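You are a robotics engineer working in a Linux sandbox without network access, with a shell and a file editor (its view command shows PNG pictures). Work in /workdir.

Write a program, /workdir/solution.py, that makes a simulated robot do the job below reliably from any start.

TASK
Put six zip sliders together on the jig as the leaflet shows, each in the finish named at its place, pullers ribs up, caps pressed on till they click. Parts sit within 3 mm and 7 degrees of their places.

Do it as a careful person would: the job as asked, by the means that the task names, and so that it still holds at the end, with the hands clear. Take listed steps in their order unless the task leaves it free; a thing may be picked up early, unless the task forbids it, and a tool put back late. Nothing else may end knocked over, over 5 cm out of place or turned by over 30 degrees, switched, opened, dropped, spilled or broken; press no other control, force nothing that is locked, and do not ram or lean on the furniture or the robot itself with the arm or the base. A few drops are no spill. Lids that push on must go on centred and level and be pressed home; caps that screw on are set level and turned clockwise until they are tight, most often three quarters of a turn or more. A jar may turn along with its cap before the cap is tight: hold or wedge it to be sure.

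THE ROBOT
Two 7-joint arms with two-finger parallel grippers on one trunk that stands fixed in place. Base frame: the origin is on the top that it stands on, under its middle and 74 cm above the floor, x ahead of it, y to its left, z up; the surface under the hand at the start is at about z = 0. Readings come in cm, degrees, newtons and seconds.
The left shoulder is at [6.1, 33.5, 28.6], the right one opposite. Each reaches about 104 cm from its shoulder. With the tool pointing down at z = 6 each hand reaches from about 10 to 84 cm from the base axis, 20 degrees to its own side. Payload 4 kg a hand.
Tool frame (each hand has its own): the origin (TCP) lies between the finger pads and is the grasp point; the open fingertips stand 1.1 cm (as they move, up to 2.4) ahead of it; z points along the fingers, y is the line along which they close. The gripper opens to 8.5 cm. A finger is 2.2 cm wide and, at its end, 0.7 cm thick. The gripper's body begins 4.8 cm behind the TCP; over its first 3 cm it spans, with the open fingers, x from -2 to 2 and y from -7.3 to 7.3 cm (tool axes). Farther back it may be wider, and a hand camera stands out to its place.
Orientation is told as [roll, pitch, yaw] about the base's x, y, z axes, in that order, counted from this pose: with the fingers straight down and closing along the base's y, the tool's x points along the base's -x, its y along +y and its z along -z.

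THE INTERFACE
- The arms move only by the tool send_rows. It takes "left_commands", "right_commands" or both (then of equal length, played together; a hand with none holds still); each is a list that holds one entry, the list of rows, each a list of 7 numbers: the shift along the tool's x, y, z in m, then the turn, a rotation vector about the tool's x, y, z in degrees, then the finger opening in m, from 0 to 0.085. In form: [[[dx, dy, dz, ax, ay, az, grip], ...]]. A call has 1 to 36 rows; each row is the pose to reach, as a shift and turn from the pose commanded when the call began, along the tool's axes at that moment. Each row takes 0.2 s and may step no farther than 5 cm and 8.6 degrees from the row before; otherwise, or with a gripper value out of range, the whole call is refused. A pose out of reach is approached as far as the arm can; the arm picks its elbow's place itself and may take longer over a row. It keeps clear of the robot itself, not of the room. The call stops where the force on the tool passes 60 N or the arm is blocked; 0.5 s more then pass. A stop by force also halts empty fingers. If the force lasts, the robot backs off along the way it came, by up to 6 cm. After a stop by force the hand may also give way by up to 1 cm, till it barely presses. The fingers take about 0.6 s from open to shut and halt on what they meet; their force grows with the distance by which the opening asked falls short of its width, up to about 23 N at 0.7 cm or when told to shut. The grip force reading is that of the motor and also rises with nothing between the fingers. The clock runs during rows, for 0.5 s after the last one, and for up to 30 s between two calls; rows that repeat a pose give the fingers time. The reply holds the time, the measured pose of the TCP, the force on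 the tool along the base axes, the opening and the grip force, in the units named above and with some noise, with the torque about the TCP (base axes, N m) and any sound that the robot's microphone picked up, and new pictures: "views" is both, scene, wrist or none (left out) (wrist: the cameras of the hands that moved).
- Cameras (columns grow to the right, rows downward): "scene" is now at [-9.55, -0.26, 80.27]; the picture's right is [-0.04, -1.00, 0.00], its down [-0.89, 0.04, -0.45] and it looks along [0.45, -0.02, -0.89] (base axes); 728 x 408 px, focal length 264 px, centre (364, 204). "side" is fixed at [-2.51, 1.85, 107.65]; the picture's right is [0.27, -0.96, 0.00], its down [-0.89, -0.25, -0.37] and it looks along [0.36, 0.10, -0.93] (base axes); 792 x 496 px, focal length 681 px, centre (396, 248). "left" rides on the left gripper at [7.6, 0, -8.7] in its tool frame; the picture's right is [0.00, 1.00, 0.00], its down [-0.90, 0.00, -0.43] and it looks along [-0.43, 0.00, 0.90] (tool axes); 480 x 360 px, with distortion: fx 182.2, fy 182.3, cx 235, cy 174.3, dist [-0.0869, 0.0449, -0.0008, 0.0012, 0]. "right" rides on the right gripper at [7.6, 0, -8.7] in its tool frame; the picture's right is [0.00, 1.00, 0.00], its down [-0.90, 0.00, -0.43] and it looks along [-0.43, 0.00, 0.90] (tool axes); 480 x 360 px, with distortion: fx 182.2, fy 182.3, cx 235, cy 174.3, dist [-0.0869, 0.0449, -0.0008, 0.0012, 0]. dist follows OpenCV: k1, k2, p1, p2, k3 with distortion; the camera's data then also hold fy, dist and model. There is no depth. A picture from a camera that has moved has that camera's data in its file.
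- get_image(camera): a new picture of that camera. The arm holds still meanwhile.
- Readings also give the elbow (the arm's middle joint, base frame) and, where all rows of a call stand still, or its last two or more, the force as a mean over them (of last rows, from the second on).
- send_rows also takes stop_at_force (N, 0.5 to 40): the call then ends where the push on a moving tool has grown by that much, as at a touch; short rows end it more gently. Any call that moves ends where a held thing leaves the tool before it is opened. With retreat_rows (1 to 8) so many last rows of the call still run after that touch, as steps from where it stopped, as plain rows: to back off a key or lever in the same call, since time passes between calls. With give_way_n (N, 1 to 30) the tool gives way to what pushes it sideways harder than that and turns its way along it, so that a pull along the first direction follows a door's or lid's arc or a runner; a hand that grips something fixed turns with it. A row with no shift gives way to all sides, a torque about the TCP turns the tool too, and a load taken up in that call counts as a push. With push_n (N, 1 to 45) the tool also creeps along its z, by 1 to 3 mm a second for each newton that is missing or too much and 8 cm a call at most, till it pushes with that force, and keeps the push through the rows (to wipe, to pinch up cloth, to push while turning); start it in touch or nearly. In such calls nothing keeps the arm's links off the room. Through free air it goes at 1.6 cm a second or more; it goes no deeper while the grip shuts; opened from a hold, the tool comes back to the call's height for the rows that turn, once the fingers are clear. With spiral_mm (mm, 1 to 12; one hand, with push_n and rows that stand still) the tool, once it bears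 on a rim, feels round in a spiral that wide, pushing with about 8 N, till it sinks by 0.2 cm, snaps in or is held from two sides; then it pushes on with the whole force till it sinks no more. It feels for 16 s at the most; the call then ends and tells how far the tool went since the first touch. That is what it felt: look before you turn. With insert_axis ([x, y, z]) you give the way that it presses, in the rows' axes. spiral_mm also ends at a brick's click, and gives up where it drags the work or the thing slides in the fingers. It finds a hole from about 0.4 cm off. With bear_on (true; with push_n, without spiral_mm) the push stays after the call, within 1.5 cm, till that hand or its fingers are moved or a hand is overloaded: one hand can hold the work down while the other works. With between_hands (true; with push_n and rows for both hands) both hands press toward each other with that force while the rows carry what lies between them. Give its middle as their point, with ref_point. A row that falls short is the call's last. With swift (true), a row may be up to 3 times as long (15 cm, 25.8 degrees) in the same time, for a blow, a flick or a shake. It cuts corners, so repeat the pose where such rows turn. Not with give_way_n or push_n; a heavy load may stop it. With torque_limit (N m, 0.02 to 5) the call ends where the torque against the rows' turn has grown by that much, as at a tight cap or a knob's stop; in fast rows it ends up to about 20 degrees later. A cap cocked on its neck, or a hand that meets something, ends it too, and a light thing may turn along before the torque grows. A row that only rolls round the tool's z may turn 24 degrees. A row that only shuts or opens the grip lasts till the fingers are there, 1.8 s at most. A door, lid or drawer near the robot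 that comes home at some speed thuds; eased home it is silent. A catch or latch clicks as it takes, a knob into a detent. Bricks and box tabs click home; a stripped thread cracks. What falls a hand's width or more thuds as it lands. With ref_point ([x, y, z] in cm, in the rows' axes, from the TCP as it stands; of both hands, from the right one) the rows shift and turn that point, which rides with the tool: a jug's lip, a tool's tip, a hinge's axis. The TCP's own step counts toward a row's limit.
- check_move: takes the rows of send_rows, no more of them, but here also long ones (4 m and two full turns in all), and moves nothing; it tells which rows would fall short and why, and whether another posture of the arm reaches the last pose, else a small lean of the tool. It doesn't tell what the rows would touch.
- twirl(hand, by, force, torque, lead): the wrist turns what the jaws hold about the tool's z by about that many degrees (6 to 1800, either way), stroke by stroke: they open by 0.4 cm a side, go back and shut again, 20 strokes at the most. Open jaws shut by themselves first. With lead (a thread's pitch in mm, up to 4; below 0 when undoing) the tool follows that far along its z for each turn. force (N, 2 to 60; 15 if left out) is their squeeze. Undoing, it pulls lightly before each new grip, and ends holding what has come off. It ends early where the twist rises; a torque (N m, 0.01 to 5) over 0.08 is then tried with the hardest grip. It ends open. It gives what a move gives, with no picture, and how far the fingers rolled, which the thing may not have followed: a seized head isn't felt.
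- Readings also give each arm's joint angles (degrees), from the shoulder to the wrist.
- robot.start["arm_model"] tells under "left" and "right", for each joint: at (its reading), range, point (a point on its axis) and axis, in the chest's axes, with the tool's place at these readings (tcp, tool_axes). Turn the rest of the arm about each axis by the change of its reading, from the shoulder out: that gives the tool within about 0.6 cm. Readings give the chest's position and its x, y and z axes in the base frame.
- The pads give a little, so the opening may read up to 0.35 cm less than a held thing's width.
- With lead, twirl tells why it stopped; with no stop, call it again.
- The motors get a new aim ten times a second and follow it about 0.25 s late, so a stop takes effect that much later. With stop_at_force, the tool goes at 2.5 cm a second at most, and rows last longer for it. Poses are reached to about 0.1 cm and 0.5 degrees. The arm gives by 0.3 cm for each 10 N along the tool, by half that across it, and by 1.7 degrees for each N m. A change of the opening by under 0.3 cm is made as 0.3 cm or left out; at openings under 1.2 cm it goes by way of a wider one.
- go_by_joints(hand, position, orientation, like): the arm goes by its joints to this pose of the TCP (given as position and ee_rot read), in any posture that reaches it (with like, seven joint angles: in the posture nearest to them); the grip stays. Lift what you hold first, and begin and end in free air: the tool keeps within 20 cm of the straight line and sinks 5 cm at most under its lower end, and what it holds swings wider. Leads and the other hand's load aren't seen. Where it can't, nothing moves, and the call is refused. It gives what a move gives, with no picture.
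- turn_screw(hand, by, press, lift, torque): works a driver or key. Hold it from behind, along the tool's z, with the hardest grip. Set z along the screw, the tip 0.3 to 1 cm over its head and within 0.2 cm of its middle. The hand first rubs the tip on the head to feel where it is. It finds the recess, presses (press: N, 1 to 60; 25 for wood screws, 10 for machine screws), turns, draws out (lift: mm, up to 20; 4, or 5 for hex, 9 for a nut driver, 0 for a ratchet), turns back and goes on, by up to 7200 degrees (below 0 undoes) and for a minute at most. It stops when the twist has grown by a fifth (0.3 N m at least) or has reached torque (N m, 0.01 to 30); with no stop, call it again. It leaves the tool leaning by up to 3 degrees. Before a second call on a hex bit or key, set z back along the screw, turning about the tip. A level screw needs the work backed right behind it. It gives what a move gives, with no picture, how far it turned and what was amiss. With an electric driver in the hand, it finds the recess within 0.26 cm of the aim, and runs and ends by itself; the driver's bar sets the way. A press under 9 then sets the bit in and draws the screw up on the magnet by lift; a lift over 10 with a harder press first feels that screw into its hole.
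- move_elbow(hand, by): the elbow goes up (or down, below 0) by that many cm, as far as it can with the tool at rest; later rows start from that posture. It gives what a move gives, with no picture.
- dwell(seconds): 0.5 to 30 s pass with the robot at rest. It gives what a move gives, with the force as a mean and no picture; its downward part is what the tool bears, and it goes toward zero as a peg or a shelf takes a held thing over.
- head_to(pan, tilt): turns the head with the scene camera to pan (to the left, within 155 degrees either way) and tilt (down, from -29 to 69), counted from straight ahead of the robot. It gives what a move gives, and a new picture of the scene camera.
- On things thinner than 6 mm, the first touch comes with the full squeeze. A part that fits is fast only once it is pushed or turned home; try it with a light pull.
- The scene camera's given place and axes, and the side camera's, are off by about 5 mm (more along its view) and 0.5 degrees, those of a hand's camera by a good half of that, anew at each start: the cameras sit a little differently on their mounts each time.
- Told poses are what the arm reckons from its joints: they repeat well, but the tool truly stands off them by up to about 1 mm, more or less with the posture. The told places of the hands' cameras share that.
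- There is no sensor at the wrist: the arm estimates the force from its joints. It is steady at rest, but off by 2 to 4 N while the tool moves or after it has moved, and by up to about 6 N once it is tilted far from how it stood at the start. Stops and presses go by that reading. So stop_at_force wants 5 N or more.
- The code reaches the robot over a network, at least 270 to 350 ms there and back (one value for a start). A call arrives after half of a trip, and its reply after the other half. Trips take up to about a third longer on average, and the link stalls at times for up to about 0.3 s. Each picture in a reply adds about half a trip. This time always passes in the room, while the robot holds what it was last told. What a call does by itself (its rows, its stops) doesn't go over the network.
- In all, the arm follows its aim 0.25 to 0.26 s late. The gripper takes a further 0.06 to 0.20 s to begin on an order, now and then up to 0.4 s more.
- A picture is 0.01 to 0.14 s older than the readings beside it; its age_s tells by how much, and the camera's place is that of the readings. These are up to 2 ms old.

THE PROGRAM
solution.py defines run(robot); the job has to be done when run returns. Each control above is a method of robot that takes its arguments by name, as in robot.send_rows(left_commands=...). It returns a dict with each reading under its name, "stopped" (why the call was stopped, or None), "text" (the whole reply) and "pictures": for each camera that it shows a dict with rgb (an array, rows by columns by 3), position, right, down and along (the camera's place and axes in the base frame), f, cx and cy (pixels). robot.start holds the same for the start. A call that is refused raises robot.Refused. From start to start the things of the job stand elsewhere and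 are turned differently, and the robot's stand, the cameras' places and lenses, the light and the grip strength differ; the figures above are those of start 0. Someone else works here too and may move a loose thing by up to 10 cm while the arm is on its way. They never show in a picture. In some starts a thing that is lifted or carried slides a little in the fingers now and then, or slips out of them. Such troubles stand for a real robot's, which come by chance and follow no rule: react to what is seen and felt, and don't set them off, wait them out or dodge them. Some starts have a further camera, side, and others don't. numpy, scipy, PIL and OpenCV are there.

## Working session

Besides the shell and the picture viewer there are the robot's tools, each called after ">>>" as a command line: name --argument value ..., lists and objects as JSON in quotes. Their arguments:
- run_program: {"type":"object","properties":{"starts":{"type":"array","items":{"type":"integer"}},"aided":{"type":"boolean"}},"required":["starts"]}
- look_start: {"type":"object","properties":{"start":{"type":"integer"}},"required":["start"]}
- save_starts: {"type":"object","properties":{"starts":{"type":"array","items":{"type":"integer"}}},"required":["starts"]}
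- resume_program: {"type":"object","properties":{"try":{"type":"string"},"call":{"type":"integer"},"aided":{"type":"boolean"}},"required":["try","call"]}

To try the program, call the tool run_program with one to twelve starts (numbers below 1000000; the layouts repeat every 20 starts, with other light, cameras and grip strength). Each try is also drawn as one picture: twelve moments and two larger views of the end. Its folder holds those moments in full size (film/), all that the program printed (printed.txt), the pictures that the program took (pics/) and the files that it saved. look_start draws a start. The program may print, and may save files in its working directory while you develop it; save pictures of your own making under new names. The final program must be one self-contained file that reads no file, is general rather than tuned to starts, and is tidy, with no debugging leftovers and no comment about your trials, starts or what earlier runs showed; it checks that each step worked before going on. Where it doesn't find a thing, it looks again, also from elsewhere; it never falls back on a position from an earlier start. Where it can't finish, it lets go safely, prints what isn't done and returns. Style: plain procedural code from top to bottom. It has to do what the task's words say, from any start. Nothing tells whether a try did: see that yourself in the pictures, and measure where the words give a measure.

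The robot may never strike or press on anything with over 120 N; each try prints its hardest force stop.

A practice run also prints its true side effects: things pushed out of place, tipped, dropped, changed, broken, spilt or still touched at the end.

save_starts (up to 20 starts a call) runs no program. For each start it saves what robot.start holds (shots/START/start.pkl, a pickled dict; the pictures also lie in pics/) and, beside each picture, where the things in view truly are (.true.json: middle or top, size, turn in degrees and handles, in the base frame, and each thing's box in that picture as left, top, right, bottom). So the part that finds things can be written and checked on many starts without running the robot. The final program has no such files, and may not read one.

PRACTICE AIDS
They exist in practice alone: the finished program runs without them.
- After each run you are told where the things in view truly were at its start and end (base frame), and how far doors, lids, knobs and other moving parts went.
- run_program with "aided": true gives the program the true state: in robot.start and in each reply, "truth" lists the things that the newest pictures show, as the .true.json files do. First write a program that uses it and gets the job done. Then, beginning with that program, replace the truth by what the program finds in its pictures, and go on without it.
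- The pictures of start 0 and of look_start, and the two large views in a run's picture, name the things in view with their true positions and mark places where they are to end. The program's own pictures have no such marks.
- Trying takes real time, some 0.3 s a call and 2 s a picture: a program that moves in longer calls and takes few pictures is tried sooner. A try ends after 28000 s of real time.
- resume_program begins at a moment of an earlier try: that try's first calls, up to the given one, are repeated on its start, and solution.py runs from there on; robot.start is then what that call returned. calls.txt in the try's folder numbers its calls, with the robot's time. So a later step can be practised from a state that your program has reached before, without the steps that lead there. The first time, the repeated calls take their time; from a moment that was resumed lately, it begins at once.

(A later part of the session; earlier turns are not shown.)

```bash
cd /workdir; ls; wc src/*.py; cat src/h_work.py
```

```text
__pycache__
arm.pkl
bench
bench.pkl
bench2.pkl
bm0.py
bm1.py
bm2.py
bm3.py
bm4.py
bm5.py
bm6.py
bm7.py
bp0.py
bp1.py
build.py
cal_body.py
cal_jig.py
cal_post.py
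cal_pul.py
caplies0.pkl
caplies1.pkl
dev.py
dev2.py
devlog.py
dv.py
e0.py
e1.py
e10.py
e11.py
e12.py
e13.py
e14.py
e2.py
e3.py
e4.py
e5.py
e6.py
e7.py
e8.py
e9.py
ed.py
geo.py
ident.pkl
jigfit.pkl
jigs.pkl
labels.pkl
lib0.py
lv.py
m1.py
m2.py
mkb.py
mkres.py
mont.py
mounts.pkl
oddp.pkl
partpos.pkl
pics
rep.sh
ribs.pkl
runs
shots
solution.py
src
src_v1
src_v2
src_v3
src_v4
src_v5
src_v6
src_v7
start0
stress.py
stress2.py
t1.py
t10.py
t11.py
t12.py
t13.py
t14.py
t15.py
t16.py
t17.py
t18.py
t19.py
t2.py
t20.py
t21.py
t22.py
t23.py
t24.py
t25.py
t26.py
t27.py
t28.py
t29.py
t3.py
t30.py
t31.py
t32.py
t33.py
t34.py
t35.py
t36.py
t37.py
t38.py
t39.py
t4.py
t40.py
t41.py
t42.py
t43.py
t44.py
t5.py
t50.py
t51.py
t52.py
t53.py
t54.py
t55.py
t6.py
t60.py
t61.py
t7.py
t8.py
t9.py
truth.py
v
x1.py
x2.py
x3.py
x4.py
x5.py
x6.py
  177   999  7455 src/a_head.py
  146  1001  8305 src/b_see.py
   74   519  4240 src/c_find.py
  333  2405 18779 src/d_parts.py
  264  1826 13756 src/e_move.py
  105   689  5595 src/f_stock.py
  244  2019 14729 src/g_plan.py
  403  2509 19945 src/h_work.py
   96   435  4359 src/z_run.py
 1842 12402 97163 total


# ---------------------------------------------------------------- taking, carrying and setting down

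CARRY_GAP, CARRY_HEIGHT = 1.1, 3.15
PAD_GIVE = 0.05  # of each cm by which the hand aims below a thing that it presses on
TRIES_IN_A_ROW, MOST_TRIES = 8, 40
PECKS = ((0, 0), (0.2, 0), (-0.2, 0), (0, 0.15), (0, -0.15), (0.42, 0), (-0.42, 0))


def holds(job, plan):
    return plan.least < width(job, plan.hand) < plan.width + 0.35


def held_pose(job, hand):
    return tool_pose(job, hand) @ np.linalg.inv(job.held.grip)


def lower(job, hand, goal, force=10):
    """Brings a hand the last stretch to a pose, with a halt on the way that corrects its aim."""
    return (move(job, hand, [goal @ frame((0, 0, -0.9))], hold=1, stop_at_force=force)
            and move(job, hand, [goal], hold=1, step=0.5, stop_at_force=force))


def let_go(job, hand, opening):
    """Opens the fingers and draws them away."""
    if job.held is not None:
        job.held.pose = held_pose(job, hand)
    move(job, hand, opening=opening, hold=3, touching=True)
    job.held = None
    move(job, hand, [job.aim[hand] @ frame((0, 0, -2.5))], step=1.0)


def take(job, part, plan):
    """Shuts a hand on a part, after a last look at it; gives False if it doesn't hold it."""
    hand, shape, middle, job.fresh = plan.hand, SHAPES[part.kind], middle_of(part), None
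    view = photograph(job, hand, plan.pose @ frame((0, 0, -3.5)), plan.opening)
    check = fit(shape, part.pose, [view], (0.3, 0.3, 0.02, 0.001, 0.001, 5), cover(job, middle, part))
    moved = np.abs(apply(check.pose, shape.points) - apply(part.pose, shape.points)).max()
    print("  check", round(moved, 2), np.round(check.shares, 2))  #dev
    if (moved > 0.3 or check.shares[0] < 0.37) and not part.confirmed:
        part.confirmed = look_again(job, part, hand) and apart(middle_of(part), middle) < 0.3
        return False
    part.confirmed = False
    if lower(job, hand, plan.pose):
        if plan.pinch:
            move(job, hand, [shifted(plan.pose, z=-0.45)], step=0.2, touching=True)
        move(job, hand, opening=0.0, hold=4, touching=True)
        x, _, z = undo(plan.pose, tool_pose(job, hand)[:3, 3])
        part.grip = plan.grip @ frame((x, 0, z))
        log_state(job, hand, "shut", part)  #dev
        if holds(job, plan):
            job.held = part
            return True
    part.failures, part.misses = part.failures + 1, part.misses + 1
    job.failed_grips.append(plan.pose)
    let_go(job, hand, plan.opening)
    look_again(job, part, hand)
    return False


def ways_across(job, start, end):
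    """Lists of stops between two points: first those that keep off the holders and are short."""
    (_, first, _), (_, last, _) = undo(job.jig, [start, end])
    stops = [(LANE_X, last), (LANE_X, first), (RACK_X, last)] + [(x, y) for x in (LANE_X, 9.0) for y in (-19.5, 19.5)]
    stops = [apply(job.jig, (x, y, start[2] - PLATE_TOP)) for x, y in stops]

    def cost(way):
        corners = [start, *way, (end[0], end[1], start[2])]
        x, y, _ = undo(job.jig, np.vstack([along_line(np.array(a), np.array(b), 0.5) for a, b in zip(corners, corners[1:])])).T
        return len(x) + 10 * ((x > -4.6) & (x < 8) & (np.abs(y) < 17)).sum()

    return sorted((way for count in range(4) for way in permutations(stops, count)), key=cost)


def skim(job, plan, goal):
    """Poses that take the held part to above a goal, low and over level ground, where a slip does least harm."""
    hand, part, at = plan.hand, job.held, job.aim[plan.hand]
    middle = undo(part.grip, SHAPES[part.kind].middle)
    start, end = apply(at, middle), apply(goal, middle)
    points = np.vstack([undo(part.grip, SHAPES[part.kind].points[::3]), finger_points(plan.width + 0.35, plan.width)])
    height = np.maximum(cv2.dilate(obstacles(job, part).wide, np.ones((5, 5))) + CARRY_GAP, CARRY_HEIGHT)
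    need = min(0.8, *room(job, hand, np.array([at, goal]))) - 0.3
    for way in ways_across(job, start, end)[:25]:
        for turning_leg in np.argsort(-np.linalg.norm(np.diff([start, *way, end], axis=0), axis=1)):
            axes = [(at if leg < turning_leg else goal)[:3, :3] for leg in range(len(way))]
            poses = np.array([at] + path(job, hand, [frame(stop - turned @ middle, turned) for stop, turned in zip(way, axes)] + [goal], 1.8))
            poses[:, 2, 3] = ndimage.maximum_filter1d(poses[:, 2, 3] - headroom(job, height, poses, points), 5)
            if room(job, hand, poses).min() > need:
                return [poses[0], *poses, poses[-1]]
    return route(job, hand, goal)[:-1]


def still_held(job, plan, way=()):
    """Whether the hand still holds its part; if not, the part is looked for, a little way back along the hand's path."""
    part, at = job.held, tool_pose(job, plan.hand)
    if holds(job, plan):
        return True
    if len(way):
        at = way[max(np.argmin([np.linalg.norm(pose - at) for pose in way]) - 2, 0)]
    let_go(job, plan.hand, plan.opening)
    lose(job, part, apply(at, undo(part.grip, SHAPES[part.kind].middle)))
    return False


def put_down(job, plan, pose):
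    """Lowers the held part the last stretch to a pose of the hand, lets go and looks at how it lies."""
    part = job.held
    move(job, plan.hand, [pose], hold=1, step=0.5, stop_at_force=8)
    log_state(job, plan.hand, "put down", part)  #dev
    let_go(job, plan.hand, plan.width + 1.0)
    part.regrip = False
    part.stops.append(middle_of(part))
    look_again(job, part, plan.hand)


def carry(job, plan, goal):
    """Carries the held part to a pose of the hand; gives False if it was lost on the way, or had to be put back."""
    hand, way = plan.hand, []
    arrived = move(job, hand, [shifted(job.aim[hand], z=0.8)], step=0.4, touching=True, stop_at_force=14)
    if arrived and holds(job, plan):
        way = skim(job, plan, goal) + [goal]
        arrived = move(job, hand, way, hold=1)
        if not arrived and holds(job, plan):
            travel(job, hand, shifted(plan.pose, z=0.9))
    if not still_held(job, plan, way):
        return False
    if not arrived:
        job.held.failures += 1
        job.failed_grips.append(plan.pose)
        put_down(job, plan, plan.pose)
    return arrived


# ---------------------------------------------------------------- assembling

def off_seat(place, part):
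    """How far a part is from its seat: along the holder, across it, upward, and in degrees."""
    seat = seat_of(place, part.kind)
    ends = np.array([(0.0, 0, 0)] if part.kind == "cap" else [(-1.5, 0, 0), (1.5, 0, 0)])
    x, y, z = np.abs(undo(seat, apply(part.pose, SHAPES[part.kind].middle + ends)) - SHAPES[part.kind].middle - ends).max(0)
    turned = angle_between(part.pose[:3, 0], seat[:3, 0])
    return np.array([x, y, z, max(min(turned, 180 - turned) if part.kind == "cap" else turned, angle_between(part.pose[:3, 2], seat[:3, 2]))])


def sits_well(place, part, leeway=0.0):
    """Whether a body or a puller lies at its seat, truly enough for the next part to go on."""
    limits = np.array((0.17, 0.17, 0.1, 4) if part.kind == "body" else (0.15, 0.14, 0.23, 4.2))
    return (off_seat(place, part) < limits + np.array((1, 1, 1, 25)) * min(leeway + 0.03 * part.failures, 0.11)).all()


def seat_part(job, place, part):
    part.seated, place.parts[part.kind] = True, part
    note_supports(job)


def unseat_part(job, place, kind):
    part = place.parts.pop(kind)
    part.seated, part.failures = False, part.failures + 1
    note_supports(job)


def measure_place(job, place):
    """Measures a holder and the parts on it in the latest views; a part that has left its seat counts as loose again."""
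    views, offset = job.look.views, float(np.clip(place.y, HOLDER_YS[-2], HOLDER_YS[1]))
    found = fit(HOLDERS, job.jig @ frame((0, offset, 0)), views, (0.3, 0.3, 0.001, 0.001, 0.001, 0.001), cover(job, place.holder[:3, 3]))
    place.holder, place.hand = found.pose @ frame((0, place.y - offset, 0)), job.look.hand
    print("  holder", np.round(undo(job.jig, place.holder[:3, 3]) - (0, place.y, 0), 2), np.round(found.shares, 2))  #dev
    well = True
    for kind, part in list(place.parts.items()):
        if well:
            found = fit_at_seat(job, place, kind, views, part)
            part.pose = found.pose
            well = np.mean(found.shares) > 0.3 and sits_well(place, part, 0.07)
        if not well:
            unseat_part(job, place, kind)
    return well


def slide_body(job, part, plan, place):
    """Slides the held body along the plate onto its holder's tongue, up to the stop."""
    hand, way = plan.hand, place.holder[:3, 0]
    home = seat_of(place, "body") @ part.grip
    home[2, 3] = job.aim[hand][2, 3] - 0.08
    left = (home[:3, 3] - job.aim[hand][:3, 3]) @ way
    move(job, hand, [shifted(home, *(-way * left))], hold=1, step=0.4, touching=True)
    log_state(job, hand, "lined up", part)  #dev
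    move(job, hand, [shifted(home, *(way * 0.22))], hold=2, step=0.4, touching=True, stop_at_force=16)
    short = (home[:3, 3] - tool_pose(job, hand)[:3, 3]) @ way
    log_state(job, hand, "slid short %.2f" % short, part)  #dev
    back = left - short if short > 0.5 else 0.0
    move(job, hand, [shifted(tool_pose(job, hand), *(-way * back))], hold=1, step=0.4, touching=True)
    let_go(job, hand, 3.0)
    return True


def centre_puller(job, place, hand):
    """Pinches a body and its puller together by their sides: a puller that lies off to one side would block the cap."""
    poses = [seat_of(place, "body") @ shifted(way.grip, x=0.25, z=0.45) for way in fitting_grips("body")]
    pose = max(poses, key=lambda pose: pose[:3, 0] @ job.aim[hand][:3, 0])
    move(job, hand, [shifted(pose, z=2.0)], hold=1)
    if move(job, hand, [pose], hold=1, step=0.5, stop_at_force=10):
        move(job, hand, opening=1.3, hold=4, touching=True)
        log_state(job, hand, "centred", None)  #dev
    let_go(job, hand, 2.8)


def lay_puller(job, part, plan, place):
    """Lays the held puller with its crossbar between the body's lugs and its tail in the holder's cradle."""
    hand, seat = plan.hand, seat_of(place, "puller")
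    if not carry(job, plan, shifted(seat, z=1.3) @ part.grip):
        return False
    goal = shifted(seat @ part.grip, z=0.04)
    move(job, hand, [shifted(goal, z=0.7)], hold=1, step=0.5)
    if not still_held(job, plan):
        return False
    move(job, hand, [goal], hold=1, step=0.3, touching=True, stop_at_force=8)
    log_state(job, hand, "laid", part)  #dev
    let_go(job, hand, 2.8)
    centre_puller(job, place, hand)
    return True


def set_cap(job, part, plan, place):
    """Sets the held cap over the body's lugs, feeling about till it sinks over them; else stands it before the holder."""
    hand, seat = plan.hand, seat_of(place, "cap")
    before = seat @ frame((LANE_X - SEAT["cap"][0], 0, 0)) @ part.grip
    if not carry(job, plan, shifted(before, z=0.3)):
        return False
    move(job, hand, [shifted(before, z=1.0), shifted(seat @ part.grip, z=1.0)], step=1.0)
    for x, y in PECKS:
        goal = seat @ frame((x, y, 0)) @ part.grip
        move(job, hand, [shifted(goal, z=0.75)], hold=1)
        if not still_held(job, plan):
            return False
        move(job, hand, [shifted(goal, z=0.7)], hold=1)
        move(job, hand, [shifted(goal, z=0.05)], hold=2, step=0.2, touching=True)
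        height = tool_pose(job, hand)[2, 3] - goal[2, 3]
        log_state(job, hand, "set %s %.2f" % ((x, y), height), part)  #dev
        if height < 0.475:
            # Fingers that open while they still bear on the cap can make it catch before it is down.
            move(job, hand, [shifted(tool_pose(job, hand), z=np.clip(0.42 - height, 0.03, 0.17))], hold=1, touching=True)
            let_go(job, hand, 2.2)
            return True
        move(job, hand, [shifted(goal, z=1.0)], touching=True)
    cap_failed(job, part, place)
    move(job, hand, [shifted(before, z=1.0), shifted(before, z=-0.2)], step=1.0)
    if still_held(job, plan):
        put_down(job, plan, shifted(before, z=0.04 - SEAT["cap"][2]))
    return False


def cap_failed(job, part, place):
    """Has the place measured anew; after every second failure its puller, which may be in the way, is laid anew too."""
    part.failures, place.hand, place.cap_failures = part.failures + 1, None, place.cap_failures + 1
    if place.cap_failures % 2 == 0:
        place.parts["puller"].regrip = True
        unseat_part(job, place, "puller")


def push_cap(job, hand, top):
    """Presses with the shut fingertips, ever harder; gives whether the cap clicked down, and how high it stands then."""
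    move(job, hand, [shifted(top, z=1.5)], opening=0.0, hold=4)
    height = 0.0
    for depth in (0.1, 0.45, 0.7, 0.95, 1.2, 1.5):
        moved = move(job, hand, [shifted(top, z=-depth)], hold=2, step=0.3, touching=True)
        before, height = height, tool_pose(job, hand)[2, 3] - top[2, 3] + PAD_GIVE * depth
        log_state(job, hand, "press %.2f: %.2f" % (depth, height), None)  #dev
        down = (job.clicked or depth == 1.5) and -0.2 < height < (0.14 if job.clicked and before - height > 0.06 else 0.09)
        if down or not moved or not -0.2 < height < 0.5:
            break
    move(job, hand, [shifted(top, z=2.5)], step=1.0)
    return down, height


def ease_cap(job, hand, top):
    """Pulls at a cap that has caught before it was down, till it pops free, and sets it back."""
    grip = shifted(top, z=-0.38)
    move(job, hand, [shifted(grip, z=1.5)], opening=2.2, hold=3)
    move(job, hand, [grip], hold=1, step=0.4, touching=True)
    move(job, hand, opening=0.0, hold=4, touching=True)
    for lift in (0.3, 0.45, 0.6, 0.75, 0.9):
        if job.clicked:
            move(job, hand, [shifted(grip, z=lift)], hold=1, step=0.2, touching=True)
            log_state(job, hand, "pull %.2f: %.2f" % (lift, tool_pose(job, hand)[2, 3] - grip[2, 3]), None)  #dev
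    move(job, hand, [shifted(grip, z=0.2)], hold=2, step=0.2, touching=True)
    let_go(job, hand, 2.2)


def nudge_home(job, place, hand):
    """Pushes a finished slider by its cap to the holder's stop: setting the cap can draw it back a little."""
    _, y, _ = undo(place.holder, seat_of(place, "cap")[:3, 3])
    start, end = (frame(apply(place.holder, (SEAT["cap"][0] - back, y, 1.4 + tip_depth(0.0))), job.aim[hand][:3, :3]) for back in (2.8, 2.05))
    if headroom(job, obstacles(job, None).tight, start[None], finger_points(0.35, 0.0))[0] > 0.1:
        move(job, hand, [shifted(start, z=1.5), start], hold=1, step=1.0)
        move(job, hand, [end], hold=1, step=0.25, touching=True)
        log_state(job, hand, "nudged %.2f" % undo(place.holder, tool_pose(job, hand)[:3, 3])[0], None)  #dev
        move(job, hand, [start, shifted(start, z=2.5)], step=1.0)


def press_cap(job, part, place, hand):
    """Presses home a cap that stands at its seat; one that won't click is looked at, to be set anew."""
    tops = np.array([seat_of(place, "cap") @ hand_at((0, 0, 0.83 + tip_depth(0.0)), yaw) for yaw in (0, 180)])
    near = tops[:, :3, 0] @ job.aim[hand][:3, 0] > 0
    top = tops[np.argmin(strain(job, hand, tops) - 50 * near)]
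    if apart(job.aim[hand][:3, 3], top[:3, 3]) > 1.5:
        travel(job, hand, shifted(top, z=2.5))
    down, height = push_cap(job, hand, top)
    if job.clicked and not down:
        ease_cap(job, hand, top)
        down, height = push_cap(job, hand, top)
    if down or (job.clicked and abs(height) < 0.25):
        part.pose = seat_of(place, "cap")
        seat_part(job, place, part)
        nudge_home(job, place, hand)
        return
    views = look_at(job, place.holder[:3, 3] + (-1, 0, 0), hand)
    found = identify(job, middle_of(part), views, ["cap"], part)
    log_found(job, "unpressed", middle_of(part), found)  #dev
    felt = height > -0.08
    if found or felt:
        update(job, part, found or fit_at_seat(job, place, "cap", views, part))
    part.regrip, part.confirmed = True, felt
    cap_failed(job, part, place)
    if not (found or felt):
        lose(job, part, middle_of(part))


def fit_on(job, part, plan, place):
    """Takes a part, fits it at its place and checks the outcome."""
    hand = plan.hand
    if part.kind != "body" and place.hand != hand:
        look_at(job, seat_of(place, "body")[:3, 3], hand)
    if (part.kind == "body" or place.hand != hand) and not measure_place(job, place):
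        return
    if not take(job, part, plan) or not {"body": slide_body, "puller": lay_puller, "cap": set_cap}[part.kind](job, part, plan, place):
        return
    if part.kind == "cap":
        press_cap(job, part, place, hand)
        return
    views = look_at(job, place.holder[:3, 3] + (-1, 0, 0), hand)
    found = fit_at_seat(job, place, part.kind, views, part)
    part.pose, part.flat, part.hand = found.pose, found.flat, hand
    if np.mean(found.shares) > 0.36 and measure_place(job, place) and sits_well(place, part):
        seat_part(job, place, part)
        return
    part.failures, place.hand = part.failures + 1, None
    part.regrip = part.failures % 2 == 0
    look_again(job, part, hand, views)


def on_the_plate(job, part):
    x, y, _ = undo(job.jig, middle_of(part))
    return PLATE[0] < x < PLATE[1] + 1 and abs(y) < PLATE[3]


def in_the_way(place, kind, part):
    """Whether a loose part lies where the hand and its load pass to fit a part of this kind."""
    if kind == "body" and apart(middle_of(part), apply(place.holder, (LANE_X, 0, 0))) < 4.3:
        return True
    x, y, _ = undo(place.holder, apply(part.pose, SHAPES[part.kind].points)).T
    return ((x > (-7.8 if kind == "body" else -3.4)) & (x < 4) & (np.abs(y) < (1.2 if kind == "cap" else 2.2))).any()


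def work_on(job, place, kind):
    """Does the next thing that it takes to get a part of the right finish onto its place."""
    loose = [part for part in job.parts if not part.seated]
    plans = [(plan_grip(job, part, place), part) for part in loose if part.kind == kind and part.finish == place.finish]
    if not plans:
        take_stock(job, survey(job))
        place.tries[kind] += 5
        return
    plan, part = min(plans, key=lambda pair: (pair[0].cost if pair[0] else 200) + 4 * pair[1].failures - 30 * on_the_plate(job, pair[1])
                     + apart(middle_of(pair[1]), place.holder[:3, 3]) / 8)
    blockers = [other for other in loose if other is not part and other.misses < 5 and in_the_way(place, kind, other)]
    if blockers:
        part, farthest = blockers[0], max(job.places, key=lambda other: abs(other.y - place.y))
        plan = plan_grip(job, part, farthest, may_fit=False)
    log_plan(job, part, plan, place)  #dev
    may_stay = not blockers and not part.regrip and job.fresh is part and part.ribs != "down"
    if part.kind == "puller" and part.ribs is None and part.pose[2, 2] > 0.9:
        look_for_ribs(job, part)
    elif may_stay and kind != "cap" and sits_well(place, part):
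        seat_part(job, place, part)
    elif may_stay and kind == "cap" and (off_seat(place, part) < (0.2, 0.2, 0.7, 20)).all():
        press_cap(job, part, place, part.hand)
    elif place.tries[kind] == 1 and (plan is None or plan.cost > 20):
        place.tries[kind] += TRIES_IN_A_ROW
    elif part.misses > 2 and part.trust < 1.15 and not part.confirmed:
        job.false.append(middle_of(part))
        lose(job, part, middle_of(part))
    elif kind == "body" and not blockers and job.fresh is not part and sits_well(place, part, 0.11):
        look_again(job, part)
    elif plan is None:
        part.failures, part.misses, place.tries[kind] = part.failures + 1, part.misses + 1, place.tries[kind] + 3
        look_again(job, part)
    elif plan.stop is not None:
        if take(job, part, plan) and carry(job, plan, shifted(plan.stop, z=0.9)):
            put_down(job, plan, plan.stop)
    elif kind == "body" and (job.fresh is not part or part.hand != plan.hand):
        look_again(job, part, plan.hand)
    else:
        fit_on(job, part, plan, place)
```

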